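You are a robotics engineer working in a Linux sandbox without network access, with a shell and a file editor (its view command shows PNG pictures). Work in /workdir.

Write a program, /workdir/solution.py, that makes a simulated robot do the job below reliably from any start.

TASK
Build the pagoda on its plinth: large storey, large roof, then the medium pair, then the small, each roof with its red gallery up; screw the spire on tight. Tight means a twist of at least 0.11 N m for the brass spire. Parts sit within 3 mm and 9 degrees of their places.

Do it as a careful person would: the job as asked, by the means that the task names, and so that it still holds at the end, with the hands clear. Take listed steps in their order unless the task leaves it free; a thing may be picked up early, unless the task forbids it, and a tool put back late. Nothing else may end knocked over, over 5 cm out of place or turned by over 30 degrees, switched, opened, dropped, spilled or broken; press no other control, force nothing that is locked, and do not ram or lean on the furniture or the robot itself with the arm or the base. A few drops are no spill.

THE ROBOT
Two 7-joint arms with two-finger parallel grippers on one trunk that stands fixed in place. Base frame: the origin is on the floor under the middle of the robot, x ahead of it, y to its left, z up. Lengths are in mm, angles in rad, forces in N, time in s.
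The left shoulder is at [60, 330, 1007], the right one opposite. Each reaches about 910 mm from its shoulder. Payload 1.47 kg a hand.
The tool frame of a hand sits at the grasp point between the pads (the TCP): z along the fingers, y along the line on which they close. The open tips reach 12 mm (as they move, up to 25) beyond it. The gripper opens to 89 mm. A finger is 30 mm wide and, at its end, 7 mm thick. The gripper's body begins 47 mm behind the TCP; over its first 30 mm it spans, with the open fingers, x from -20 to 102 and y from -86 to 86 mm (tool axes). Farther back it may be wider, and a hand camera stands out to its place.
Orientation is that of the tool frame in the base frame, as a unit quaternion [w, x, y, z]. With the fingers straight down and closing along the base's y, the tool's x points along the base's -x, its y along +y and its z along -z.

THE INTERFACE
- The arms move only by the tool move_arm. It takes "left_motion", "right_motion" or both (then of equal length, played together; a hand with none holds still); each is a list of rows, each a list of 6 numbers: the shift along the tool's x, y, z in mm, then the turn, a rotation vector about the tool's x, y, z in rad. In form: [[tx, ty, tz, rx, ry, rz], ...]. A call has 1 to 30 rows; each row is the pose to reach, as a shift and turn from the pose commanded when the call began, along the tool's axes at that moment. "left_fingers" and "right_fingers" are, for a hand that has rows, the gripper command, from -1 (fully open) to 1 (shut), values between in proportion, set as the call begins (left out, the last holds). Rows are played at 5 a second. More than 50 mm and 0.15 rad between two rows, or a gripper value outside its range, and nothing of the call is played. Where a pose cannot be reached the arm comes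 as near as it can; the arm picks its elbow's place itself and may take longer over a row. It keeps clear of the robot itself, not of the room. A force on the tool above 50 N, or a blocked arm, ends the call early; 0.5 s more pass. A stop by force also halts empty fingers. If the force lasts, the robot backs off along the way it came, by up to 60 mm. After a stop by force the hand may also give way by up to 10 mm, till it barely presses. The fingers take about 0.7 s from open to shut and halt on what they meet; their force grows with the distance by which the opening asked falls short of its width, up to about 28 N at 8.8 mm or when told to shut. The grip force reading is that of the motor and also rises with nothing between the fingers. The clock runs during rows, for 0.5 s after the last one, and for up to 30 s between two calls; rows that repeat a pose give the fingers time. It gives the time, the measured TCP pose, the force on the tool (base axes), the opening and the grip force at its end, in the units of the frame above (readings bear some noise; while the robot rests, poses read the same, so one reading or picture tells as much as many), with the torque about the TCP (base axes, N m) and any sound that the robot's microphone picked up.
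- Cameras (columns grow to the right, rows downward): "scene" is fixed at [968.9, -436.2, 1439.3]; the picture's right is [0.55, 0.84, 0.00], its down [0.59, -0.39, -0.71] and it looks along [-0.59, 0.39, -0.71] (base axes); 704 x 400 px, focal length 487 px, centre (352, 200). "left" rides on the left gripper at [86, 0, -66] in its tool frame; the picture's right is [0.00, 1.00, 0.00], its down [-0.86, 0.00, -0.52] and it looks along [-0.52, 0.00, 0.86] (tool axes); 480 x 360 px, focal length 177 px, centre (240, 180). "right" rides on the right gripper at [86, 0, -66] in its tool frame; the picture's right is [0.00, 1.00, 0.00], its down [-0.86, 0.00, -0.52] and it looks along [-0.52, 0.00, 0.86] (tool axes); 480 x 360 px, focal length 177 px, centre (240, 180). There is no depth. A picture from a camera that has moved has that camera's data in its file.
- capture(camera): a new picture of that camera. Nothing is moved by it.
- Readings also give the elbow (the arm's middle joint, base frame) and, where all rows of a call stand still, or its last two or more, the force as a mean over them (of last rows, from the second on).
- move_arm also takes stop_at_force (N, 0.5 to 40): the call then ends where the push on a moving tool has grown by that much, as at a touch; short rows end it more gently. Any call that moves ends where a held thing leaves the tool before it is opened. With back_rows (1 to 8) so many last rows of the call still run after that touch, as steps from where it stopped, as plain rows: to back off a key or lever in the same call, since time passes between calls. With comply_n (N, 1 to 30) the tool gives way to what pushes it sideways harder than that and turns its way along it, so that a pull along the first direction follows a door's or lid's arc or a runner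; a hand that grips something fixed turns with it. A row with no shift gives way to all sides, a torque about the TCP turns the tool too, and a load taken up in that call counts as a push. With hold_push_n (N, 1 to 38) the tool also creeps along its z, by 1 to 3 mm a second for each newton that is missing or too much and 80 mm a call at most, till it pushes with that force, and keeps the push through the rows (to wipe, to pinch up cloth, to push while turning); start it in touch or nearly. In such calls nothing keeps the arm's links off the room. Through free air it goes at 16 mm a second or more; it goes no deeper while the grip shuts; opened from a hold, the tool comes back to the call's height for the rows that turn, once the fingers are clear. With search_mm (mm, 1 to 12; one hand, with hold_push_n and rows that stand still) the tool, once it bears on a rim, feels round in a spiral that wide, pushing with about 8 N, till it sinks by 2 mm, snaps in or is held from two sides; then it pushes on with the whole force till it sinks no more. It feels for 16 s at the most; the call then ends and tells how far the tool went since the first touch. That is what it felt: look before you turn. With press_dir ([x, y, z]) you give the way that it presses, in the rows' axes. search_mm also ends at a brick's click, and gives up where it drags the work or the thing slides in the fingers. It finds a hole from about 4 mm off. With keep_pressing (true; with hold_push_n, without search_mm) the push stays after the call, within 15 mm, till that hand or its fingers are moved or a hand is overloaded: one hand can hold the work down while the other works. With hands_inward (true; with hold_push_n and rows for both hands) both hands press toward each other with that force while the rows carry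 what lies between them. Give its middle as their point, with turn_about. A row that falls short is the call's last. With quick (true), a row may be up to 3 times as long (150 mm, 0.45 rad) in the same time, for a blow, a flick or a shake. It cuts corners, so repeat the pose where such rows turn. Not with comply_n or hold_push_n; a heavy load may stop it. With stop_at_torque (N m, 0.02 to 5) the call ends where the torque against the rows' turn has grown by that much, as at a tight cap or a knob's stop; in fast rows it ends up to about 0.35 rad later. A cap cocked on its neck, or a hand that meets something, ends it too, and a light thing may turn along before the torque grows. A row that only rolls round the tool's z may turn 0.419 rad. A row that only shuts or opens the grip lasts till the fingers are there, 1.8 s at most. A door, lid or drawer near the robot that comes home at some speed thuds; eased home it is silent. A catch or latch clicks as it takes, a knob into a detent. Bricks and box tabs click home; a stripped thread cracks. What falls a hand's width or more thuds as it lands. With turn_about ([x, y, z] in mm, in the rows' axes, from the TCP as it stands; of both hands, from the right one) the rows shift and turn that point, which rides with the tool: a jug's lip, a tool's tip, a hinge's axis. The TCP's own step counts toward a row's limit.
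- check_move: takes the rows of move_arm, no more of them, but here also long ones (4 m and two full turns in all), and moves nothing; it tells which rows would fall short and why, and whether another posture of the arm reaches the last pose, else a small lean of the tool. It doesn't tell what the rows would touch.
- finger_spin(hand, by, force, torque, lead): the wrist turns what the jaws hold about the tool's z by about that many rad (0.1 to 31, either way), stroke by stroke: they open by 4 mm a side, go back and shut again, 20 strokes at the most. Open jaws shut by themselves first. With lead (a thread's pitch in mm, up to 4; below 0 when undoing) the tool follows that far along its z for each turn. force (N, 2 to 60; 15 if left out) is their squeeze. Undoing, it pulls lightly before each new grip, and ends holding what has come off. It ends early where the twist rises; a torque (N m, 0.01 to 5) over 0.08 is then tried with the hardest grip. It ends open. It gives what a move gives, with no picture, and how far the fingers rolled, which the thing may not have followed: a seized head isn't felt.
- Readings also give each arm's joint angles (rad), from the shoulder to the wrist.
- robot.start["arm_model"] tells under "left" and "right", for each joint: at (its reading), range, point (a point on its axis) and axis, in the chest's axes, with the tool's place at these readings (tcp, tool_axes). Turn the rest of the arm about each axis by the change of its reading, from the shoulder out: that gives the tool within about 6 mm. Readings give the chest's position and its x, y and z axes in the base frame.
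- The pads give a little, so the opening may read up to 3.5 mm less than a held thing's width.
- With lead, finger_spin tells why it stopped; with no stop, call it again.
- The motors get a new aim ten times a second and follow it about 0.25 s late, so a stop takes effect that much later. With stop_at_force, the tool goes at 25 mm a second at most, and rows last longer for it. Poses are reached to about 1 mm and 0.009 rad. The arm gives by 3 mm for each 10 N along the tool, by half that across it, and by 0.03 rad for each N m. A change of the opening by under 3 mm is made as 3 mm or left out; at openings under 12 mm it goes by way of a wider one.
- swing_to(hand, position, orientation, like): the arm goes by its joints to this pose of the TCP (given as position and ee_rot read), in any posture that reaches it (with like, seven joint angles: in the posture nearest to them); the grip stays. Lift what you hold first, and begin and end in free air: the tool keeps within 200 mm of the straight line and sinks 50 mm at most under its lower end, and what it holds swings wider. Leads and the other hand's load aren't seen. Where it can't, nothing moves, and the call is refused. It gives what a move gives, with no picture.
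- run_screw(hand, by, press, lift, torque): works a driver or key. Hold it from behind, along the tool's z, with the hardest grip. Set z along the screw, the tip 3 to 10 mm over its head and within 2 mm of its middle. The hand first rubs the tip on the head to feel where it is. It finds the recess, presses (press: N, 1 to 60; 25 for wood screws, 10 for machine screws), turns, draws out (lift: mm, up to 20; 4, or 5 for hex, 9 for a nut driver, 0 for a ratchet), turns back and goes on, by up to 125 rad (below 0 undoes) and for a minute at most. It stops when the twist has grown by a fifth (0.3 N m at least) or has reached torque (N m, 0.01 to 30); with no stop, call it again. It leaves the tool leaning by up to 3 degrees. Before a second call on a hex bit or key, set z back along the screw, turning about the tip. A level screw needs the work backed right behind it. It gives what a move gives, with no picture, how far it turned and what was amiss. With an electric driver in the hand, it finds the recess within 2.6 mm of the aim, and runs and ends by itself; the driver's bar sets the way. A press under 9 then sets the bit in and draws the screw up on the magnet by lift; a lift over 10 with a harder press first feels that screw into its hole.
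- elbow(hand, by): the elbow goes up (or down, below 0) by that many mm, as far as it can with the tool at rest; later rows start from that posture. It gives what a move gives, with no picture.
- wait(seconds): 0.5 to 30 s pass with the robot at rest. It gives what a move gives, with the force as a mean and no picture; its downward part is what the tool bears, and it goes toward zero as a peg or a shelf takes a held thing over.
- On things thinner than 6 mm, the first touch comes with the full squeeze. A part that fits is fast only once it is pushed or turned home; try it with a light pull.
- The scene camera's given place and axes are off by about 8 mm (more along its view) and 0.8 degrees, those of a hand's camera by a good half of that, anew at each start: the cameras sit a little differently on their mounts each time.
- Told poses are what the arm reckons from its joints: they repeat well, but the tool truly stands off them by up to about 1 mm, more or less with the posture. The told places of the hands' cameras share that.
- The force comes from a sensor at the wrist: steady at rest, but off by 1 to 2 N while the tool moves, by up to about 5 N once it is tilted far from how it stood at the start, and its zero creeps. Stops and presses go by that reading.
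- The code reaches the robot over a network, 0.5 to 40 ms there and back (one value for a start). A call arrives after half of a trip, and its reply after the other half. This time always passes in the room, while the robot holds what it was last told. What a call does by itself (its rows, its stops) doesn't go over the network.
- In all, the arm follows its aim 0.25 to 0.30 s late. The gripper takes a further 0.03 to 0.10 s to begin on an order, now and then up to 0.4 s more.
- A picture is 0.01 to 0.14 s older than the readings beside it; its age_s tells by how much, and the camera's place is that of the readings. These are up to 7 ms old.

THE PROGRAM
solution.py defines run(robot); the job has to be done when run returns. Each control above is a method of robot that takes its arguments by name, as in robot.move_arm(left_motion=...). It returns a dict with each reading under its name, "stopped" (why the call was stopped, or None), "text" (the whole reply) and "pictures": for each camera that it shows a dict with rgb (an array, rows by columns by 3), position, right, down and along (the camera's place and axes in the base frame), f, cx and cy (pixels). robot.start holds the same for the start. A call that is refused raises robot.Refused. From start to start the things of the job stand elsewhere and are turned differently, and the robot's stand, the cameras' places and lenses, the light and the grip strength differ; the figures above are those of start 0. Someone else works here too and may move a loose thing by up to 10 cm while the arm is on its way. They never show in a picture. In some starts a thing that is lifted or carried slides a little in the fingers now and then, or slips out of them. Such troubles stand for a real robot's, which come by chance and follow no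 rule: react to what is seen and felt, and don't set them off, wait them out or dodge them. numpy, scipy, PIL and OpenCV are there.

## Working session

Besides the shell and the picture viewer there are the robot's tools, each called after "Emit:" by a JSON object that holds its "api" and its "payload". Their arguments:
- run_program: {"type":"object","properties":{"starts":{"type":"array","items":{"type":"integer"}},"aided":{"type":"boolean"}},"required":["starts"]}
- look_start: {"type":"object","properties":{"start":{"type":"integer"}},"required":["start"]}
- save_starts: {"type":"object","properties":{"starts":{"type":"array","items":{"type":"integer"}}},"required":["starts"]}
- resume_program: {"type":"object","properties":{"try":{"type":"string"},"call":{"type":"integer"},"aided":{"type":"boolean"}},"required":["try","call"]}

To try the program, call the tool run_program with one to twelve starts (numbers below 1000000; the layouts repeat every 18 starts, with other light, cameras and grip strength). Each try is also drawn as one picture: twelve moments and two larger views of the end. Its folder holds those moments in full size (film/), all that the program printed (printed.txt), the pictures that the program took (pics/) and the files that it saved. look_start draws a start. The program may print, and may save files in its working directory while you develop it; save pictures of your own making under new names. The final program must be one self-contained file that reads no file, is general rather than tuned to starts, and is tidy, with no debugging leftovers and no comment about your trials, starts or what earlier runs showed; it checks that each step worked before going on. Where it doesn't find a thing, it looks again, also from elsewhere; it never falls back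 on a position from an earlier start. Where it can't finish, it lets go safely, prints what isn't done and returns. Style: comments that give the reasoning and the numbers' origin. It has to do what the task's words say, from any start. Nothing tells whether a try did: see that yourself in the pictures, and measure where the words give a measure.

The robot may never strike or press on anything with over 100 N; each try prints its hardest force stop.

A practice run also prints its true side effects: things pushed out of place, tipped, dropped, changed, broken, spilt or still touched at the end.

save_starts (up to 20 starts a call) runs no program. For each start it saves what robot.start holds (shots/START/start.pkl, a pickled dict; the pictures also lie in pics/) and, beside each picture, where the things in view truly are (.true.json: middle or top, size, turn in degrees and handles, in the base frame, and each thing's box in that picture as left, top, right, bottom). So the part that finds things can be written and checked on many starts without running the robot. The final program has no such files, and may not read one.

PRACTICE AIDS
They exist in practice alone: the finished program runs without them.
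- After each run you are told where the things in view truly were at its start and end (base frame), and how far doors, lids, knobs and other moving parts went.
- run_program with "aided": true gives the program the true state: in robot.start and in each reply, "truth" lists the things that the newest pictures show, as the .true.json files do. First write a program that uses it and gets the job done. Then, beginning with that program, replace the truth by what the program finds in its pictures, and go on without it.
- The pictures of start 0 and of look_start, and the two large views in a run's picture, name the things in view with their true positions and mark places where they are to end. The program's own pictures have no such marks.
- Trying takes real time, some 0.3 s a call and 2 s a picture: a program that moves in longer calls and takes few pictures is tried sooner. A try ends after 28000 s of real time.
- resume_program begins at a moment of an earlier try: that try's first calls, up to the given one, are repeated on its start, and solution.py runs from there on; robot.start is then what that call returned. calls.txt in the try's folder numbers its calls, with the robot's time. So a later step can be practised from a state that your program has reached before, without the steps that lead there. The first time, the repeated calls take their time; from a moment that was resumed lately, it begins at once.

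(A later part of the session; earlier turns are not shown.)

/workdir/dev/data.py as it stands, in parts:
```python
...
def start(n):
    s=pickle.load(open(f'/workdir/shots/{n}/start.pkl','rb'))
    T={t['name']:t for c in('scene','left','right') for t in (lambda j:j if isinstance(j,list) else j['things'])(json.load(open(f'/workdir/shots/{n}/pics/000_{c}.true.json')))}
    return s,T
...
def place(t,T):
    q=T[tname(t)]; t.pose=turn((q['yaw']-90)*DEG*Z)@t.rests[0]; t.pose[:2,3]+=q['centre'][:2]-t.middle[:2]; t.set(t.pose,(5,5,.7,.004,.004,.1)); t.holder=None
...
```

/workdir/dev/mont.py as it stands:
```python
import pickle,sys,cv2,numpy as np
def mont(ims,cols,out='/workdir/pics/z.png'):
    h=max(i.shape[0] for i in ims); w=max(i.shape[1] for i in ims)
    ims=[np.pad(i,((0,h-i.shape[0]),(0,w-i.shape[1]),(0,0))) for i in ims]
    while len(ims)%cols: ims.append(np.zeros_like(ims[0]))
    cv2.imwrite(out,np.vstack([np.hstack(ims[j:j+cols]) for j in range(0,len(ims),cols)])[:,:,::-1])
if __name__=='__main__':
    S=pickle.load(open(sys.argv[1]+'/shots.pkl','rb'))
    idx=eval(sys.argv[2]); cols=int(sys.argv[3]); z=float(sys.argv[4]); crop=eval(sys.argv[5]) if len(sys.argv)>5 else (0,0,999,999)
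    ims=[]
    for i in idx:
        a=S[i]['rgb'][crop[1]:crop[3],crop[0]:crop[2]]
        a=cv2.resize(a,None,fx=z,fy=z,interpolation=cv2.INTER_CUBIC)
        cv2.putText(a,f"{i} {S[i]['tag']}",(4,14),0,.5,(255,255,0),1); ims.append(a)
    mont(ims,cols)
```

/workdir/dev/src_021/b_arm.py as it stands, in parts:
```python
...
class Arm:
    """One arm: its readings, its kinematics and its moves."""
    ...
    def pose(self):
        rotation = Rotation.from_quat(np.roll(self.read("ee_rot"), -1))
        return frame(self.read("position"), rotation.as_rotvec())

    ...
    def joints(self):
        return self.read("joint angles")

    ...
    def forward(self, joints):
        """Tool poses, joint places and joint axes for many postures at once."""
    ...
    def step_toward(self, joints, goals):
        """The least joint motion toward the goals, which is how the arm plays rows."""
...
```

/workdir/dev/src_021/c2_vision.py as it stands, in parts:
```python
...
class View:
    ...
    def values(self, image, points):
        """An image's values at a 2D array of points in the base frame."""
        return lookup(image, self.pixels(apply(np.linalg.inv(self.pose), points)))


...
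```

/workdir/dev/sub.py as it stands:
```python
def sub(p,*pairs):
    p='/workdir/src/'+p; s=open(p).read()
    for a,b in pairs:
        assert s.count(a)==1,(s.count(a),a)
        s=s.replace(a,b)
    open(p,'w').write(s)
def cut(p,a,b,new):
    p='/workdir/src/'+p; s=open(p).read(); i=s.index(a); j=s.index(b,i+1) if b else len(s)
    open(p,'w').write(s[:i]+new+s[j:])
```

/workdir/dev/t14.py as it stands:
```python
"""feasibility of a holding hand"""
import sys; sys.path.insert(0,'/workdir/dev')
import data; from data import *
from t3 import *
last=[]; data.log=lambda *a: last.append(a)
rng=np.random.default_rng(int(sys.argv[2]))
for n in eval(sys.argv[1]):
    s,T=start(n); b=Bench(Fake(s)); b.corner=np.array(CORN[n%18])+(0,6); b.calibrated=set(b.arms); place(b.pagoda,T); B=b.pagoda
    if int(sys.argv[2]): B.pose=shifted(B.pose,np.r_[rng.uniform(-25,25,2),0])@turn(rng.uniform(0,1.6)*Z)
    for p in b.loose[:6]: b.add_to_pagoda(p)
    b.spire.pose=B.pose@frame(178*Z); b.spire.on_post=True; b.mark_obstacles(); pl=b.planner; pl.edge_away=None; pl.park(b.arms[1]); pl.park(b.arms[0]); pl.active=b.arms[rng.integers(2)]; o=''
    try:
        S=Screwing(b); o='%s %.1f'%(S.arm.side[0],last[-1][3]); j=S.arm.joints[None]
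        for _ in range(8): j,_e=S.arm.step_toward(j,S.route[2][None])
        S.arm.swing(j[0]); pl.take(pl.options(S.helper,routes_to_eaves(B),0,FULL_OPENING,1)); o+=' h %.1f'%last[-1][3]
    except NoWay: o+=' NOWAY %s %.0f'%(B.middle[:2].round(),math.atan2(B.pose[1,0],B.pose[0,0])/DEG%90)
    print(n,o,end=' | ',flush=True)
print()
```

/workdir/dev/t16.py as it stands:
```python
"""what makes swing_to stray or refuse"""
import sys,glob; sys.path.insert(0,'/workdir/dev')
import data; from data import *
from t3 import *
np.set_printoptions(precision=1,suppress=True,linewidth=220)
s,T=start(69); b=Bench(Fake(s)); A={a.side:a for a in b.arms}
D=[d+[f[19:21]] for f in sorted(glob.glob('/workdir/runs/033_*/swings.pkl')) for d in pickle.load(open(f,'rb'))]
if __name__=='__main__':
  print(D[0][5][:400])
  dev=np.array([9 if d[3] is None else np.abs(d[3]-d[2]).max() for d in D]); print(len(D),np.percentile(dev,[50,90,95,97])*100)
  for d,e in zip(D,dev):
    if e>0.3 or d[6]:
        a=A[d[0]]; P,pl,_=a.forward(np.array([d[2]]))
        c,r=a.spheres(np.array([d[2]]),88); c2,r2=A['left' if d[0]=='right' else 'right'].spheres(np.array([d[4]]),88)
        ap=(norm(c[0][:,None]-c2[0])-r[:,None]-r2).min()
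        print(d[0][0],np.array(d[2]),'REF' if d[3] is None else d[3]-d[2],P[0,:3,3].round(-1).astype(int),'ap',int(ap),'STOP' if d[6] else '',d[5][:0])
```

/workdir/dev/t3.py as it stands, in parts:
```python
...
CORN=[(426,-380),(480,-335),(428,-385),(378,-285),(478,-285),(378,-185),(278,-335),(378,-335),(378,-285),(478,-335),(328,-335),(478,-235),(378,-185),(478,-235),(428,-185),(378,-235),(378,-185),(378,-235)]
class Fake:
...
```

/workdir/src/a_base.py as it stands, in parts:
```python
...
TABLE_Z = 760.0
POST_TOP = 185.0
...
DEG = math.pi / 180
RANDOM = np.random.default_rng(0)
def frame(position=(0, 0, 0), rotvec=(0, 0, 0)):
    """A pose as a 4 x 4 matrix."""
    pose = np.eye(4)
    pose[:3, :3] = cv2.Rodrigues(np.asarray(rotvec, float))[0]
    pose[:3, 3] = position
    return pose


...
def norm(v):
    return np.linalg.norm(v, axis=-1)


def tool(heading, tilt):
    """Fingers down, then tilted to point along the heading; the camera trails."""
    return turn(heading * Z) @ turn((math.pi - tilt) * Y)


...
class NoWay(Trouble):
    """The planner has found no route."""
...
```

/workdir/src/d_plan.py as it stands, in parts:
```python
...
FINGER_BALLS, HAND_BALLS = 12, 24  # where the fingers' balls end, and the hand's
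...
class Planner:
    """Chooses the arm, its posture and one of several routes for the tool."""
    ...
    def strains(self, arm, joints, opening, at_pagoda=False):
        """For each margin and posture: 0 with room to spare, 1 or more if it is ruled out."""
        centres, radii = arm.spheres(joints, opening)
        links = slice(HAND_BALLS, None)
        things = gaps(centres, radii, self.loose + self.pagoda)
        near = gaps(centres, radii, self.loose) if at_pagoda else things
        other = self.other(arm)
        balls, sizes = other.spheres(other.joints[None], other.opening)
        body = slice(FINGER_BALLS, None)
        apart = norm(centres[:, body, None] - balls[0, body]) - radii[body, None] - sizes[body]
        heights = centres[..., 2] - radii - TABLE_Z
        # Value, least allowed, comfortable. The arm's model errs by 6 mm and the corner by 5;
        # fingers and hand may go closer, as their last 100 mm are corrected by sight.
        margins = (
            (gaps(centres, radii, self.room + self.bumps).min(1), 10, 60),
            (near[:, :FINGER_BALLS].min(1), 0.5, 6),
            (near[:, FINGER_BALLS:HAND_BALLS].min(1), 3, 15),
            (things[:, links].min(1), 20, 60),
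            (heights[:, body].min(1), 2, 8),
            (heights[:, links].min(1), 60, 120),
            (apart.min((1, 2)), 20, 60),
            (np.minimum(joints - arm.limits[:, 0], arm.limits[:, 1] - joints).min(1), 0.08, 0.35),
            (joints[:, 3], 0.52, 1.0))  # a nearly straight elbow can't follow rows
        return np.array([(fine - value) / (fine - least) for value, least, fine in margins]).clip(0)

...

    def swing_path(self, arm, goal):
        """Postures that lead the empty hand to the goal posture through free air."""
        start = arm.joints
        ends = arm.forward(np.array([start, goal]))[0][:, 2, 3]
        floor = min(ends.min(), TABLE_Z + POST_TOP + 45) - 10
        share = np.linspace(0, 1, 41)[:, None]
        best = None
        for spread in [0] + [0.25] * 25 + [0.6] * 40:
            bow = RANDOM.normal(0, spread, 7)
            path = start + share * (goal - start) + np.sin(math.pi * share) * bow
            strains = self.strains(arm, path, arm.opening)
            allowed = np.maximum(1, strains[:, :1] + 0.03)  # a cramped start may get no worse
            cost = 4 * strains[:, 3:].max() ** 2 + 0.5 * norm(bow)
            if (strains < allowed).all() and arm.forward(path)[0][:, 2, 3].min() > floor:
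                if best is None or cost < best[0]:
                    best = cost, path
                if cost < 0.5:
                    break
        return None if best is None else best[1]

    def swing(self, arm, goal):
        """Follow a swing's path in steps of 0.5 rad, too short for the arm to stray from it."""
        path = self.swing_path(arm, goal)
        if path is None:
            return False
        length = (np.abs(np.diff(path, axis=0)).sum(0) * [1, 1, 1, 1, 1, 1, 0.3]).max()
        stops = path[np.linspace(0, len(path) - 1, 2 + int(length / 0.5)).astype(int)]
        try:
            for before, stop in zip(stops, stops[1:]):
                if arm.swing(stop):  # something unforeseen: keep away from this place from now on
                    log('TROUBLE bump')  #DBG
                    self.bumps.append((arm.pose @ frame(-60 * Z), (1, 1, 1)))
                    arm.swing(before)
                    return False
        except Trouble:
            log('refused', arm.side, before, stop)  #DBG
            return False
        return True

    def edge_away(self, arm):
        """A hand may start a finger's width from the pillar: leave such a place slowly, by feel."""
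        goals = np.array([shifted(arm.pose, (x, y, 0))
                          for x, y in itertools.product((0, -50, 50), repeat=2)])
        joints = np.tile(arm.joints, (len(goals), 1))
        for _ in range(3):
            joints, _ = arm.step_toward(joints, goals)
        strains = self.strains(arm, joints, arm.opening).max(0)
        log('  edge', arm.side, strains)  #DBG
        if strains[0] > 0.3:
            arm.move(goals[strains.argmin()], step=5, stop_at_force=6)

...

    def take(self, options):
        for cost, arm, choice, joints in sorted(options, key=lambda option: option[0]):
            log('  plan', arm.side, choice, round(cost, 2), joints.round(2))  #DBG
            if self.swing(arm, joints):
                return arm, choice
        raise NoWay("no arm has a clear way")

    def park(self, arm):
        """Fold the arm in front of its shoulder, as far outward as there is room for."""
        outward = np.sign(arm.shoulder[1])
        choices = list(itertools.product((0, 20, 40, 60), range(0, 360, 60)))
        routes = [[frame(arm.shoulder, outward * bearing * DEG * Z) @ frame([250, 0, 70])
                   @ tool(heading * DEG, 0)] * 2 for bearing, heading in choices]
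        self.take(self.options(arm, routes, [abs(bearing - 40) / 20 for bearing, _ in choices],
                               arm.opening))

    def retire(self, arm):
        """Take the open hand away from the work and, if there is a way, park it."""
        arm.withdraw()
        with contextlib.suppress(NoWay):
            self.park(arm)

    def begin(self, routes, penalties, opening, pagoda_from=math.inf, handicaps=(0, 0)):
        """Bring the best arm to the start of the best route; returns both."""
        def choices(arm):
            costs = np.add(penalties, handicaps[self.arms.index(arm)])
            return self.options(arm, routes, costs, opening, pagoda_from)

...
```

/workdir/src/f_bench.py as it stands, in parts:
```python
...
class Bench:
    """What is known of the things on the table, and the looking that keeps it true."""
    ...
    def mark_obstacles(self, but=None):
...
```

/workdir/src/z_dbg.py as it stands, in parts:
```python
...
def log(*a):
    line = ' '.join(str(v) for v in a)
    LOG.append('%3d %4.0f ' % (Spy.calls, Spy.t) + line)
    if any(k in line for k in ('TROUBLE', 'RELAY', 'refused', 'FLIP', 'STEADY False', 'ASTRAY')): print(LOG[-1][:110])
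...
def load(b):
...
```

```bash
cd /workdir && cat > /tmp/q.py <<'E'
import sys; sys.path.insert(0,'/workdir/dev')
from t16 import *
F,dev=pickle.load(open('/tmp/F.pkl','rb')); bad=dev>0.3
sh=np.array([A[d[0]].shoulder for d in D]); J=np.array([d[2] for d in D])
rad=norm((F[:,9:12]-sh)[:,:2])
P=np.array([A[d[0]].forward(np.array([d[2]]))[0][0] for d in D])
T={'mast':F[:,0]<55,'oth':F[:,2]<125,'up':F[:,5]>20,'rad':rad<150,'j4':J[:,3]>2.8,'high':P[:,2,3]>1350}
for k,m in T.items(): print(k,m.sum(),(m&bad).sum())
m=np.any(list(T.values()),0); print(m.sum(),(m&bad).sum())
for k in np.where(~m&(dev>0.2))[0]: print(D[k][0][0],*F[k].astype(int),int(rad[k]),'dev %.1f'%dev[k],J[k],D[k][1],sep='\t')
for lo in range(0,330,30): q=(rad>lo)&(rad<lo+30)&~T['mast']&~T['up']; print(lo,q.sum(),(q&bad).sum(),end=' | ')
E
python3 /tmp/q.py
```

```text
mast 142 30
oth 2 2
up 94 17
rad 95 12
j4 41 5
high 80 11
335 49
r	119	255	319	122	234	-51	-181	-204	1127	76	-149	1358	181	dev 0.3	[-0.4 -1.3  0.5  2.2  0.   1.2 -0. ]	[-0.2 -1.3  0.1  2.5  0.1  1.3  0.4]
r	134	278	215	123	84	-48	70	-292	1302	182	16	1426	367	dev 0.2	[ 1.  -0.   0.2  1.5 -1.1  1.7  0.9]	[ 0.7 -0.2  0.4  1.4 -0.6  1.8  1.3]
r	124	223	362	151	277	-6	-164	-301	1200	148	-148	1246	202	dev 0.5	[ 0.  -1.   0.6  2.5 -0.   0.  -2.1]	[ 0.5 -0.9  0.1  2.4 -0.2  0.5 -2.2]
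r	247	261	340	114	255	-87	132	-304	1294	398	-247	1517	348	dev 0.3	[ 0.7  0.1 -0.5  1.   0.2  1.6  0.3]	[ 0.4 -0.4 -0.2  1.1 -0.   1.7  0.1]
l	240	256	536	128	451	-2	109	306	1299	359	212	1071	321	dev 0.3	[ 1.3  0.  -1.   2.5 -2.   1.2  0.4]	[ 1.  -0.2 -0.8  2.5 -1.6  1.3  0.3]
r	142	186	211	117	126	-35	-211	-241	1091	112	-166	1206	171	dev 0.4	[-0.2 -1.4  0.7  2.7 -0.4  1.3 -0.6]	[-0.  -1.3  0.3  2.7 -0.4  1.5 -0.7]
r	57	216	148	128	63	9	-196	-196	1077	136	-91	1113	250	dev 0.2	[-0.3 -1.4  1.2  2.7 -0.5  0.9 -0.6]	[ 0.2 -1.1  0.5  2.7 -0.7  1.5 -0.2]
r	231	277	465	142	47	-68	101	-299	1300	362	-98	1179	381	dev 0.2	[ 1.2 -0.  -0.5  2.1 -1.   1.1 -1.7]	[ 0.9 -0.1 -0.3  2.  -0.5  1.2 -2.2]
r	194	216	220	118	105	-4	101	-285	1298	237	-123	1017	272	dev 0.2	[ 0.6  0.   0.3  2.7 -2.2  1.3 -0.2]	[ 0.3 -0.2  0.5  2.8 -1.8  1.4 -0.1]
r	224	279	432	129	85	-37	103	-291	1298	349	-82	1159	380	dev 0.2	[ 0.9  0.  -0.2  2.2 -1.3  1.2 -1.3]	[ 0.7 -0.1  0.   2.1 -0.9  1.3 -1.7]
r	142	264	167	122	116	-7	-201	-212	1087	-207	109	1227	514	dev 9.0	[-0.3 -1.4  1.2  1.5  0.   1.3 -1.1]	[-0.4 -1.   0.6  1.9  0.3  1.8 -0.3]
r	243	73	359	88	274	-70	-111	-351	1249	218	-232	1234	186	dev 9.0	[ 0.2 -0.8  0.2  2.6 -0.3  2.  -0.3]	[ 0.3 -1.  -0.5  2.3 -0.5  1.7 -0.4]
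r	175	276	289	86	186	-61	89	-278	1298	255	8	1415	390	dev 0.2	[ 1.1  0.  -0.1  1.4 -0.9  2.  -0.7]	[ 1.  -0.2  0.3  1.4 -1.4  2.2 -1.2]
r	104	243	428	113	343	10	-74	-554	1149	-179	-233	1247	257	dev 0.3	[ 1.2 -1.2  0.9  2.4 -0.9  1.9  0.7]	[ 1.  -0.7  0.6  2.5 -1.7  1.6  0.3]
r	157	208	477	110	396	-39	-101	-562	1099	-175	-277	1291	241	dev 0.4	[ 1.1 -1.4  0.7  2.3 -0.5  2.   0.9]	[ 1.5 -0.9  0.8  2.4 -1.1  2.1  0.9]
0 1 0 | 30 7 1 | 60 23 6 | 90 28 1 | 120 24 1 | 150 186 1 | 180 200 3 | 210 129 1 | 240 172 1 | 270 207 0 | 300 166 1 | 
```

```bash
cd /workdir && (OMP_NUM_THREADS=1 python3 dev/t3.py "range(18)" > /tmp/before.txt 2>&1 &) ; sleep 3; python3 - <<'E'
import sys; sys.path.insert(0,'dev')
from sub import *
sub('d_plan.py',
("""        heights = centres[..., 2] - radii - TABLE_Z
""","""        heights = centres[..., 2] - radii - TABLE_Z
        off_shoulders = np.minimum(*(norm((centres - one.shoulder)[..., :2]) for one in self.arms))
"""),
("""            (joints[:, 3], 0.52, 1.0))  # a nearly straight elbow can't follow rows
""","""            (joints[:, 3], 0.52, 1.0),  # a nearly straight elbow can't follow rows
            # The robot swings into a posture of its own choice if the one asked for lies near
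            # its mast, has the wrist near a shoulder's axis or has the fingers pointing up.
            ((norm(centres[..., :2]) - radii).min(1), 55, 100),
            ((off_shoulders - radii)[:, :HAND_BALLS + 1].min(1), 90, 120),
            (centres[:, HAND_BALLS - 1, 2] - centres[:, HAND_BALLS - 4, 2], -30, 0))
"""),
("""            if (strains < allowed).all() and arm.forward(path)[0][:, 2, 3].min() > floor:
""","""            heights = arm.forward(path)[0][:, 2, 3]
            if (strains < allowed).all() and floor < heights.min() and heights.max() < ceiling:
"""),
("""        floor = min(ends.min(), TABLE_Z + POST_TOP + 45) - 10
""","""        floor = min(ends.min(), TABLE_Z + POST_TOP + 45) - 10
        ceiling = ends.max() + 250  # no picture tells what is overhead
"""),
("""                    arm.swing(before)
                    return False
""","""                    arm.swing(before)
                    return False
                if np.abs(arm.joints - stop).max() > 0.5:  # another posture: the path is void
                    return False
"""))
E
OMP_NUM_THREADS=1 python3 dev/t3.py "range(18)" > /tmp/after.txt 2>&1; sleep 20; cat /tmp/before.txt; echo; cat /tmp/after.txt
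```

```text
 0 park 40 0.1 | R  194 1.7 | R  234 0.7 | R  164 1.3 | R  186 3.8 | R  151 2.2 | R  177 2.2 | L  182 1.6 | R6  0.7 37s
 1 park 40 0.1 | L  182 1.8 | L  259 0.9 | L  189 1.1 | R  228 0.9 | R  189 4.0 | R  194 2.2 | R  116 1.9 | R8  3.5 32s
 2 park 40 0.1 | R  212 1.7 | R  236 0.8 | L  230 0.6 | R  156 2.0 | R  183 1.5 | L  240 2.1 | L  160 1.6 | R8  0.7 40s
 3 park 40 0.1 | L  247 1.3 | L  261 0.6 | L  258 1.0 | L  208 1.2 | R  186 1.9 | R  196 1.8 | L  258 1.3 | L0  0.7 40s
 4 park 40 0.1 | R  187 1.5 | R  169 0.9 | L  235 1.0 | R  219 2.7 | R  176 3.8 | R  174 2.2 | L  174 1.8 | R8  3.1 45s
 5 park 40 0.1 | L  187 0.8 | L  270 1.2 | L  253 0.7 | L  220 0.9 | L  248 1.2 | L  262 0.7 | L  183 1.6 | L28 0.7 39s
 6 park 60 1.1 | L  183 1.6 | L  262 0.6 | L  245 0.8 | L  280 2.8 | L  242 1.0 | L  254 1.2 | L  199 2.4 | L26 0.7 33s

 0 park 40 0.1 | R  194 1.6 | R  234 0.7 | R  164 1.3 | R  186 3.8 | R  151 2.2 | R  177 2.2 | L  182 1.6 | R6  0.7 39s
 1 park 40 0.1 | L  182 1.8 | L  259 0.9 | L  189 1.1 | R  228 0.9 | R  189 4.0 | R  194 2.2 | R  112 2.0 | R2  3.5 33s
 2 park 40 0.1 | R  212 1.7 | R  236 0.8 | L  230 0.6 | R  204 1.9 | R  183 1.6 | L  240 2.1 | L  160 1.6 | R10 0.7 41s
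 3 park 40 0.1 | L  247 1.3 | L  261 0.6 | L  258 1.0 | L  208 1.2 | R  172 1.9 | R  196 1.7 | L  258 1.3 | L0  0.7 40s
 4 park 40 0.1 | R  187 1.5 | R  169 0.9 | L  235 1.0 | R  219 3.2 | R  176 3.7 | R  174 2.2 | L  174 1.8 | R6  3.2 48s
 5 park 40 0.1 | L  187 0.8 | L  270 1.2 | L  253 0.7 | L  220 0.9 | L  248 1.2 | L  262 0.7 | L  183 1.6 | L26 0.7 42s
Traceback (most recent call last):
  File "/workdir/dev/t3.py", line 18, in <module>
    pl.park(arms[1]); out.append('park %d %.1f'%(last[-1][2]//6*20,last[-1][3]))
    ~~~~~~~^^^^^^^^^
  File "/workdir/src/d_plan.py", line 168, in park
    self.take(self.options(arm, routes, [abs(bearing - 40) / 20 for bearing, _ in choices],
    ~~~~~~~~~^^^^^^^^^^^^^^^^^^^^^^^^^^^^^^^^^^^^^^^^^^^^^^^^^^^^^^^^^^^^^^^^^^^^^^^^^^^^^^
  File "/workdir/src/d_plan.py", line 160, in take
    raise NoWay("no arm has a clear way")
data.NoWay: no arm has a clear way
```

```bash
cd /workdir && cat > dev/t17.py <<'E'
"""edge_away + park over all starts"""
import sys; sys.path.insert(0,'/workdir/dev')
import data; from data import *
from t3 import *
last=[]; data.log=lambda *a: last.append(a)
def mv(arm,goal,**k):
    j=arm.joints[None]
    for _ in range(5): j,_e=arm.step_toward(j,goal[None])
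    arm.swing(j[0])
Arm.move=mv
old=Planner.swing_path; W=[]
def sp(s,arm,goal):
    p=old(s,arm,goal)
    if p is not None: st=s.strains(arm,p,88); W.append((st.max(),st.max(1).argmax(),np.abs(p[20]-(p[0]+p[-1])/2).max()))
    return p
Planner.swing_path=sp
for n in eval(sys.argv[1]):
    s,T=start(n); b=Bench(Fake(s)); b.corner=np.array(CORN[n%18])+(0,6); place(b.pagoda,T); b.mark_obstacles(); pl=b.planner
    try:
        pl.edge_away(b.arms[1]); pl.park(b.arms[1]); o='%d %.1f/%d b%.1f'%(last[-1][2]//6*20,*W[-1])
    except NoWay: o='NOWAY %s %s'%(b.arms[1].pose[:3,3].round(),pl.strains(b.arms[1],b.arms[1].joints[None],88).T.round(1))
    print(n,o,end=' | ',flush=True)
E
OMP_NUM_THREADS=1 python3 dev/t17.py "list(range(75))+[78,82,96]"; echo; tail -12 /tmp/before.txt
```

```text
0 40 0.1/7 b0.0 | 1 40 0.0/0 b0.0 | 2 40 0.0/0 b0.0 | 3 40 0.0/0 b0.4 | 4 40 0.0/0 b0.0 | 5 40 0.0/0 b0.5 | 6 60 0.8/0 b0.3 | 7 40 0.2/0 b0.4 | 8 40 0.3/0 b0.5 | 9 40 0.2/7 b0.0 | 10 40 0.6/0 b0.7 | 11 40 0.2/0 b0.0 | 12 40 0.2/10 b1.2 | 13 40 0.0/0 b0.0 | 14 40 0.0/0 b0.3 | 15 40 1.0/7 b0.6 | 16 40 0.6/0 b0.3 | 17 40 0.6/0 b0.4 | 18 40 0.0/0 b0.0 | 19 40 0.0/0 b0.0 | 20 40 0.0/0 b0.0 | 21 40 0.0/0 b0.7 | 22 40 0.0/0 b0.0 | 23 40 0.0/0 b0.5 | 24 NOWAY [ 312. -186. 1042.] [[0. 0. 0. 0. 0. 0. 0. 0. 0. 0. 0. 0.]] | 25 40 0.1/10 b0.5 | 26 40 0.3/0 b0.5 | 27 40 0.2/0 b0.0 | 28 40 0.7/10 b0.6 | 29 40 0.0/0 b0.0 | 30 40 0.3/0 b0.7 | 31 40 0.2/0 b0.0 | 32 40 0.2/0 b0.4 | 33 40 0.7/0 b0.2 | 34 40 0.9/0 b0.4 | 35 40 0.3/0 b0.5 | 36 40 0.0/7 b0.0 | 37 40 0.0/0 b0.0 | 38 40 0.0/0 b0.0 | 39 40 0.0/0 b0.2 | 40 40 0.0/0 b0.0 | 41 40 0.3/10 b0.4 | 42 60 0.9/0 b0.4 | 43 40 0.0/0 b0.4 | 44 40 0.0/0 b0.4 | 45 40 0.0/0 b0.0 | 46 40 0.3/10 b0.7 | 47 40 0.0/0 b0.0 | 48 40 0.5/10 b0.5 | 49 40 0.1/0 b0.0 | 50 40 0.2/7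 b0.3 | 51 40 0.4/7 b0.6 | 52 40 0.3/0 b0.5 | 53 40 0.3/0 b0.3 | 54 40 0.1/7 b0.0 | 55 40 0.0/0 b0.0 | 56 40 0.0/0 b0.0 | 57 40 0.0/0 b0.6 | 58 40 0.0/0 b0.0 | 59 40 0.3/10 b0.3 | 60 60 1.0/0 b0.3 | 61 40 0.1/0 b0.4 | 62 40 0.2/0 b0.4 | 63 40 0.0/0 b0.0 | 64 40 0.9/10 b0.4 | 65 40 0.1/0 b0.0 | 66 40 0.2/0 b0.5 | 67 40 0.0/0 b0.0 | 68 40 0.0/0 b0.3 | 69 40 0.5/0 b0.2 | 70 40 0.4/10 b0.4 | 71 40 0.0/0 b0.6 | 72 40 0.3/0 b0.0 | 73 40 0.0/0 b0.0 | 74 40 0.0/0 b0.0 | 78 60 0.9/0 b0.7 | 82 40 0.7/10 b0.5 | 96 60 0.9/0 b0.5 | 
 0 park 40 0.1 | R  194 1.7 | R  234 0.7 | R  164 1.3 | R  186 3.8 | R  151 2.2 | R  177 2.2 | L  182 1.6 | R6  0.7 37s
 1 park 40 0.1 | L  182 1.8 | L  259 0.9 | L  189 1.1 | R  228 0.9 | R  189 4.0 | R  194 2.2 | R  116 1.9 | R8  3.5 32s
 2 park 40 0.1 | R  212 1.7 | R  236 0.8 | L  230 0.6 | R  156 2.0 | R  183 1.5 | L  240 2.1 | L  160 1.6 | R8  0.7 40s
 3 park 40 0.1 | L  247 1.3 | L  261 0.6 | L  258 1.0 | L  208 1.2 | R  186 1.9 | R  196 1.8 | L  258 1.3 | L0  0.7 40s
 4 park 40 0.1 | R  187 1.5 | R  169 0.9 | L  235 1.0 | R  219 2.7 | R  176 3.8 | R  174 2.2 | L  174 1.8 | R8  3.1 45s
 5 park 40 0.1 | L  187 0.8 | L  270 1.2 | L  253 0.7 | L  220 0.9 | L  248 1.2 | L  262 0.7 | L  183 1.6 | L28 0.7 39s
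 6 park 60 1.1 | L  183 1.6 | L  262 0.6 | L  245 0.8 | L  280 2.8 | L  242 1.0 | L  254 1.2 | L  199 2.4 | L26 0.7 33s
```

```bash
cd /workdir && python3 - <<'E'
import sys; sys.path.insert(0,'dev')
from sub import *
cut('d_plan.py',"    def swing_path(","    def edge_away(",'''    def swing_path(self, arm, goal):
        """Postures that lead the empty hand to the goal posture through free air, and their cost."""
        start = arm.joints
        ends = arm.forward(np.array([start, goal]))[0][:, 2, 3]
        floor = min(ends.min(), TABLE_Z + POST_TOP + 45) - 10
        ceiling = ends.max() + 250  # no picture tells what is overhead
        share = np.linspace(0, 1, 41)[:, None]
        best, least = None, math.inf
        for spread in [0] + [0.25] * 25 + [0.6] * 40:
            bow = RANDOM.normal(0, spread, 7)
            path = start + share * (goal - start) + np.sin(math.pi * share) * bow
            strains, heights = self.strains(arm, path, arm.opening), arm.forward(path)[0][:, 2, 3]
            allowed = np.maximum(1, strains[:, :1] + 0.03)  # a cramped start may get no worse
            if (strains < allowed).all() and floor < heights.min() and heights.max() < ceiling:
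                cost = 4 * (strains[:, 3:].max() ** 2 - strains[:, -1].max() ** 2) + norm(bow) / 2
                if cost < least:
                    best, least = path, cost
            if least < 0.5:
                break
        return best, least

    def swing(self, arm, path):
        """Follow a path in steps of 0.5 rad, too short for the arm to stray from it."""
        length = (np.abs(np.diff(path, axis=0)).sum(0) * [1, 1, 1, 1, 1, 1, 0.3]).max()
        stops = path[np.linspace(0, len(path) - 1, 2 + int(length / 0.5)).astype(int)]
        try:
            for before, stop in zip(stops, stops[1:]):
                if arm.swing(stop):  # something unforeseen: keep away from this place from now on
                    log('TROUBLE bump')  #DBG
                    self.bumps.append((arm.pose @ frame(-60 * Z), (1, 1, 1)))
                    arm.swing(before)
                    return False
                if np.abs(arm.joints - stop).max() > 0.5:  # another posture: the path is void
                    return False
        except Trouble:
            log('refused', arm.side, before, stop)  #DBG
            return False
        return True

''')
cut('d_plan.py',"    def take(","    def retire(",'''    def take(self, options):
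        """Swing to the option that costs least, the swing included; returns arm and route's number."""
        options = sorted(options, key=lambda option: option[0])
        while True:
            best, least = None, math.inf
            for number, (cost, arm, _, joints) in enumerate(options):
                if cost + 0.5 < least:
                    path, extra = self.swing_path(arm, joints)
                    if cost + extra < least:
                        best, least = (number, path), cost + extra
            if best is None:
                raise NoWay("no arm has a clear way")
            cost, arm, choice, joints = options.pop(best[0])
            log('  plan', arm.side, choice, round(cost, 2), joints.round(2), round(least - cost, 2))  #DBG
            if self.swing(arm, best[1]):
                return arm, choice

    def park(self, arm):
        """Fold the arm in front of its shoulder, 40 degrees outward if there is room for that."""
        outward, options = np.sign(arm.shoulder[1]), []
        for bearing in range(-40, 61, 20):
            place = frame(arm.shoulder, outward * bearing * DEG * Z) @ frame([250, 0, 70])
            routes = [[place @ tool(heading * DEG, 0)] * 2 for heading in range(0, 360, 60)]
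            options += self.options(arm, routes, abs(bearing - 40) / 25, arm.opening)[:3]
        self.take(options)

''')
E
sed -i "s|o='%d %.1f/%d b%.1f'%(last\[-1\]\[2\]//6\*20,\*W\[-1\])|d=b.arms[1].pose[:3,3]-b.arms[1].shoulder; o='%.0f %.1f'%(-math.atan2(d[1],d[0])/DEG,last[-1][5])|; s|^Planner.swing_path=sp||" dev/t17.py
(OMP_NUM_THREADS=1 python3 dev/t3.py "[6,24,42,60,10,28,12,16]" > /tmp/after.txt 2>&1 &  OMP_NUM_THREADS=1 python3 dev/t17.py "list(range(75))+[78,82,96]"; wait); echo; cat /tmp/after.txt
```

```text
0 40 0.0 | 1 40 0.0 | 2 40 0.0 | 3 40 0.3 | 4 40 0.0 | 5 40 0.3 | 6 -20 0.0 | 7 40 0.3 | 8 40 0.7 | 9 40 0.0 | 10 60 0.7 | 11 40 0.2 | 12 40 0.8 | 13 40 0.0 | 14 40 0.4 | 15 40 0.4 | 16 40 0.6 | 17 40 0.7 | 18 40 0.0 | 19 40 0.0 | 20 40 0.0 | 21 40 0.4 | 22 40 0.0 | 23 40 0.3 | 24 -20 0.1 | 25 40 0.2 | 26 40 0.2 | 27 40 0.2 | 28 40 0.7 | 29 40 0.0 | 30 40 1.2 | 31 40 0.2 | 32 40 0.3 | 33 40 0.3 | 34 40 0.4 | 35 40 0.2 | 36 40 0.0 | 37 40 0.0 | 38 40 0.0 | 39 40 0.4 | 40 40 0.0 | 41 40 0.5 | 42 -20 0.3 | 43 40 0.4 | 44 40 0.5 | 45 40 0.0 | 46 40 1.2 | 47 40 0.0 | 48 40 0.4 | 49 40 0.1 | 50 40 0.5 | 51 40 0.4 | 52 40 0.3 | 53 40 0.3 | 54 40 0.0 | 55 40 0.0 | 56 40 0.0 | 57 40 0.2 | 58 40 0.0 | 59 40 0.2 | 60 60 1.7 | 61 40 0.4 | 62 40 0.3 | 63 40 0.0 | 64 60 0.7 | 65 40 0.2 | 66 40 0.4 | 67 40 0.0 | 68 40 0.4 | 69 40 0.4 | 70 40 0.2 | 71 40 0.3 | 72 40 0.1 | 73 40 0.0 | 74 40 0.0 | 78 -20 0.1 | 82 40 0.6 | 96 -20 0.1 | 
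 6 park 0 2.5 | R  267 1.6 | R  249 1.7 | R  267 2.3 | R  214 1.2 | R  242 1.0 | R  254 1.5 | R  246 2.1 | R9  0.6 48s
24 park 0 2.4 | R  267 1.6 | R  249 1.7 | R  267 2.1 | R  214 1.2 | R  242 1.0 | R  254 1.4 | R  246 2.1 | R9  0.6 36s
42 park 0 2.5 | R  267 1.6 | R  249 1.7 | R  267 2.1 | R  214 1.2 | R  242 1.0 | R  254 1.4 | R  246 2.1 | R9  0.6 36s
60 park 0 2.5 | R  267 1.6 | R  249 1.7 | R  267 2.3 | R  214 1.2 | R  242 1.0 | R  254 1.5 | R  246 2.1 | R8  0.7 36s
10 park 0 0.1 | L  169 1.4 | L  251 0.6 | L  233 0.9 | L  219 1.2 | R  191 1.4 | R  182 1.7 | L  252 1.0 | L30 0.6 39s
28 park 0 0.9 | L  169 1.4 | L  251 0.6 | L  233 0.9 | L  219 1.2 | R  191 1.4 | R  182 1.7 | L  252 1.0 | L0  0.6 42s
12 park 0 0.1 | L  262 1.9 | L  270 0.6 | L  186 1.2 | L  239 0.9 | L  199 4.0 | L  261 0.9 | L  265 2.2 | L18 0.6 44s
16 park 0 0.9 | L  206 1.2 | L  250 0.7 | L  233 0.8 | L  238 1.2 | L  181 1.8 | L  242 1.2 | L  259 3.0 | L29 0.6 42s
```

```bash
cd /workdir && grep -h "calib" runs/030_start*/log.txt | awk 'NR%2==0' | cut -c1-150; grep -n -B12 -A12 "could not be cal" runs/030_start71/log.txt | cut -c1-220
```

```text
 14   20   calib 24 mount [ 0.91  3.63  3.8  -0.99  2.55 -1.89] [0.29 0.41 0.19] res [0.21 0.29 0.32]
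 29   46   calib 24 mount [4.5  6.13 4.97 4.94 3.61 4.57] [0.25 0.28 0.18] res [0.23 0.31 0.63]
 16   24   calib 24 mount [ -0.11   0.73   6.37 -10.98  -2.37  11.33] [0.28 0.4  0.2 ] res [0.18 0.29 0.32]
104  172   calib 19 mount [ 1.45 -1.24 12.97 -4.47  7.02 -9.14] [0.28 0.26 0.17] res [0.23 0.33 0.41]
 14   22   calib 28 mount [-1.72  1.34  3.71 -6.65 -5.44  0.94] [0.24 0.24 0.15] res [0.19 0.29 0.36]
122  229   calib 10 mount [-0.13  3.97 -1.45  4.22  8.63 -3.71] [0.52 0.66 0.28] res [0.17 0.21 0.27]
 15   22   calib 27 mount [-1.43  5.23  9.13 -9.9   1.49  5.73] [0.24 0.22 0.15] res [0.18 0.24 0.46]
 31   49   calib 27 mount [-1.12 -2.49  8.51 -4.98  3.99 -4.39] [0.23 0.24 0.13] res [0.19 0.28 0.63]
 16   22   calib 29 mount [ 2.34 -0.33 -3.76 -0.48  2.88  5.88] [0.21 0.25 0.16] res [0.21 0.32 0.39]
 16   25   calib 30 mount [ 0.06 -2.27 -0.38  4.39 -0.19 -1.1 ] [0.2  0.23 0.14] res [0.23 0.35 0.4 ]
101  176   calib 15 mount [ 1.03  0.88 -2.15  1.45  4.3  -3.36] [0.36 0.37 0.25] res [0.29 0.45 0.5 ]
 23   42   calib 22 mount [ -0.53   4.23   2.04  -3.22   5.54 -11.35] [0.27 0.35 0.2 ] res [0.26 0.4  0.48]
 62  104   calib 26 mount [-0.02 -0.61  0.91 -5.82  5.38  0.53] [0.24 0.29 0.17] res [0.23 0.32 0.34]
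 18   29   calib 26 mount [ 2.71  0.84  2.01 -3.5  -8.63 -1.  ] [0.26 0.3  0.18] res [0.24 0.45 0.53]
130  233   calib 10 mount [-0.49 -5.36 -1.7  -9.74 -0.15 -6.8 ] [0.55 0.65 0.36] res [0.2  0.31 0.33]
 14   20   calib 30 mount [-0.61 -0.19 -8.81 -0.99 -5.82  4.58] [0.28 0.28 0.16] res [0.24 0.33 0.59]
143  249   calib 8 mount [-1.56 -1.07 -1.27 -4.57  2.77  6.69] [0.81 1.34 0.74] res [0.28 0.42 0.45]
 16   25   calib 30 mount [ 1.04 -2.01 -0.04 -8.56  1.55  3.35] [0.24 0.26 0.15] res [0.23 0.31 0.51]
142  242   calib 12 mount [ 3.35  1.25 -1.42  2.73 -5.02  1.75] [0.53 0.83 0.28] res [0.24 0.4  0.41]
 18   31   calib 26 mount [-3.5  -0.17 -3.52 -1.5  -1.55 -1.22] [0.22 0.27 0.16] res [0.19 0.32 0.4 ]
 15   22   calib 26 mount [-0.44 -0.52 -8.65 -0.28 -3.68  6.24] [0.22 0.24 0.17] res [0.23 0.36 0.41]
214  366   calib 0 mount [0. 0. 0. 0. 0. 0.] [5. 5. 5.] res [0. 0. 0.]
102-184  321   saw spire [0.63] res [0.34] moved [-0.1 -0.1 -0.4] [-0.  -0.  -0.5] err [-0.1  0.3 -0.2]
103-186  325   grip 26.0 27.8
104-192  334   saw spire [0.51] res [0.38] moved [-0.8 -0.1  0.6] [-0.   0.2  0.2] err [-0.1 -0.2  0.4]
105-192  334   saw plinth [0.61 0.59] res [0.37 0.36] moved [ 1.2 -0.7 -0.1] [-0.3 -0.1  0.4] err [ 0.6  0.4 -0.6]
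106-195  342    lower 177.0 -> 181.2 [0.1 0.3 0.4]
107-199  345   on post? spire 0.63/0.7 [ 2. -0.  2.] Y 0.72/0.7 [-3. -3. -4.] Y
108-199  345   state 199
109-199  345   plan left 14 0.16 [-0.22 -0.83 -0.29  2.36 -0.22  1.59 -0.77]
110-203  351   plan right 22 0.9 [ 0.84  0.36 -0.39  1.53  0.14  1.28 -0.8 ]
111-206  358   plan right 36 0.63 [ 1.02  0.15 -0.37  1.52  0.05  1.48 -0.75]
112-214  366   calib 0 mount [0. 0. 0. 0. 0. 0.] [5. 5. 5.] res [0. 0. 0.]
113-214  366   calib 0 mount [0. 0. 0. 0. 0. 0.] [5. 5. 5.] res [0. 0. 0.]
114:214  366 TROUBLE the right camera could not be calibrated
115-215  369   plan right 36 0.77 [ 0.48  0.14  0.22  1.52 -0.03  1.48 -0.7 ]
116-224  379   saw plinth [0.56 0.56 0.51 0.52] res [3.52 1.19 1.77 1.79] moved [ 0.3 -3.5  1.3] [-0.   0.1 -0.6] err [ 1.2 -4.5  0.8] TRUE yaw -88.0 spire 95.0 [579.0, 23.0, 975.0]
117-224  379   find plinth []MISSING
118-224  379   plan right 16 1.04 [ 1.15  0.58 -0.78  1.03  0.4   1.67  2.24]
119-234  398   saw plinth [0.59 0.59 0.5  0.53] res [1.47 2.11 2.3  1.49] moved [-0.3  8.7  3.7] [ 0.2 -0.6 -1. ] err [-0.3  3.9  3.2] TRUE yaw -88.0 spire 95.0 [579.0, 23.0, 975.0]
120-234  398   find plinth []MISSING
121-234  398   plan right 36 0.87 [ 0.96 -0.01 -0.29  1.7  -0.    1.45 -0.73]
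122-242  409   saw plinth [0.58 0.57 0.55 0.53] res [3.86 1.26 1.62 1.54] moved [ 0.2 -7.7  1.2] [0.4 0.2 1.8] err [ 1.2 -4.1  0.7] TRUE yaw -88.0 spire 95.0 [579.0, 23.0, 975.0]
123-242  409   find plinth []MISSING
124-242  409   plan right 12 0.32 [ 0.06 -0.91 -0.44  2.35 -0.35  1.65 -2.69]
125-245  419   plan left 30 0.36 [ 0.42 -0.07 -0.22  1.76 -0.01  1.45  0.82]
126-254  430   saw plinth [0.46 0.53 0.52 0.51] res [0.39 0.31 0.34 0.36] moved [-0.1  3.3  0.8] [-0.1  0.2 -0.8] err [1.2 0.1 0.3] TRUE yaw -88.0 spire 95.0 [579.0, 23.0, 975.0]
```

```bash
cd /workdir && (OMP_NUM_THREADS=1 python3 dev/t14.py "range(18)" 0 & OMP_NUM_THREADS=1 python3 dev/t14.py "range(54,72)" 0 > /tmp/o2; wait; cat /tmp/o2); cat dev/show.py
```

```text
0 r 0.9 h 0.2 | 1 r 3.7 h 0.5 | 2 r 0.9 h 0.2 | 3 l 0.9 h 1.6 | 4 r 3.4 h 0.5 | 5 l 0.9 h 0.4 | 6 r 0.9 h 0.3 | 7 r 0.9 h 0.3 | 8 r 0.9 h 0.3 | 9 r 2.9 h 1.9 | 10 r 0.9 h 0.3 | 11 l 0.9 h 1.6 | 12 l 0.9 h 0.3 | 13 l 1.8 h 1.6 | 14 l 0.9 h 0.4 | 15 l 0.9 h 1.6 | 16 r 1.3 h 0.2 | 17 l 0.9 h 2.4 | 
54 r 0.9 h 0.2 | 55 r 3.9 h 0.5 | 56 r 0.9 h 0.2 | 57 l 0.9 h 1.6 | 58 r 3.4 h 0.5 | 59 l 0.9 h 1.6 | 60 r 0.9 h 0.5 | 61 r 0.9 h 0.3 | 62 r 0.9 h 0.3 | 63 r 2.0 h 1.8 | 64 r 0.9 h 0.5 | 65 l 0.9 h 1.6 | 66 l 0.9 h 0.2 | 67 l 1.8 h 1.6 | 68 l 0.9 h 0.2 | 69 l 0.9 h 1.6 | 70 l 0.9 h 1.6 | 71 r 0.9 h 0.3 | 
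import sys; sys.path.insert(0,'/workdir/dev')
from data import *
N=pickle.load(open(sys.argv[1]+'/notes.pkl','rb')); calls=eval(sys.argv[2]); z=float(sys.argv[3]); crop=int(sys.argv[4]); ims=[]
for grp in N:
    for n in grp:
        if n['call'] in calls and (len(sys.argv)<7 or sys.argv[6] in n['name']):
            g=resight(n,refine=False); ims.append(draw(g.view,[g],z,crop or None))
mont(ims,int(sys.argv[5]))
```

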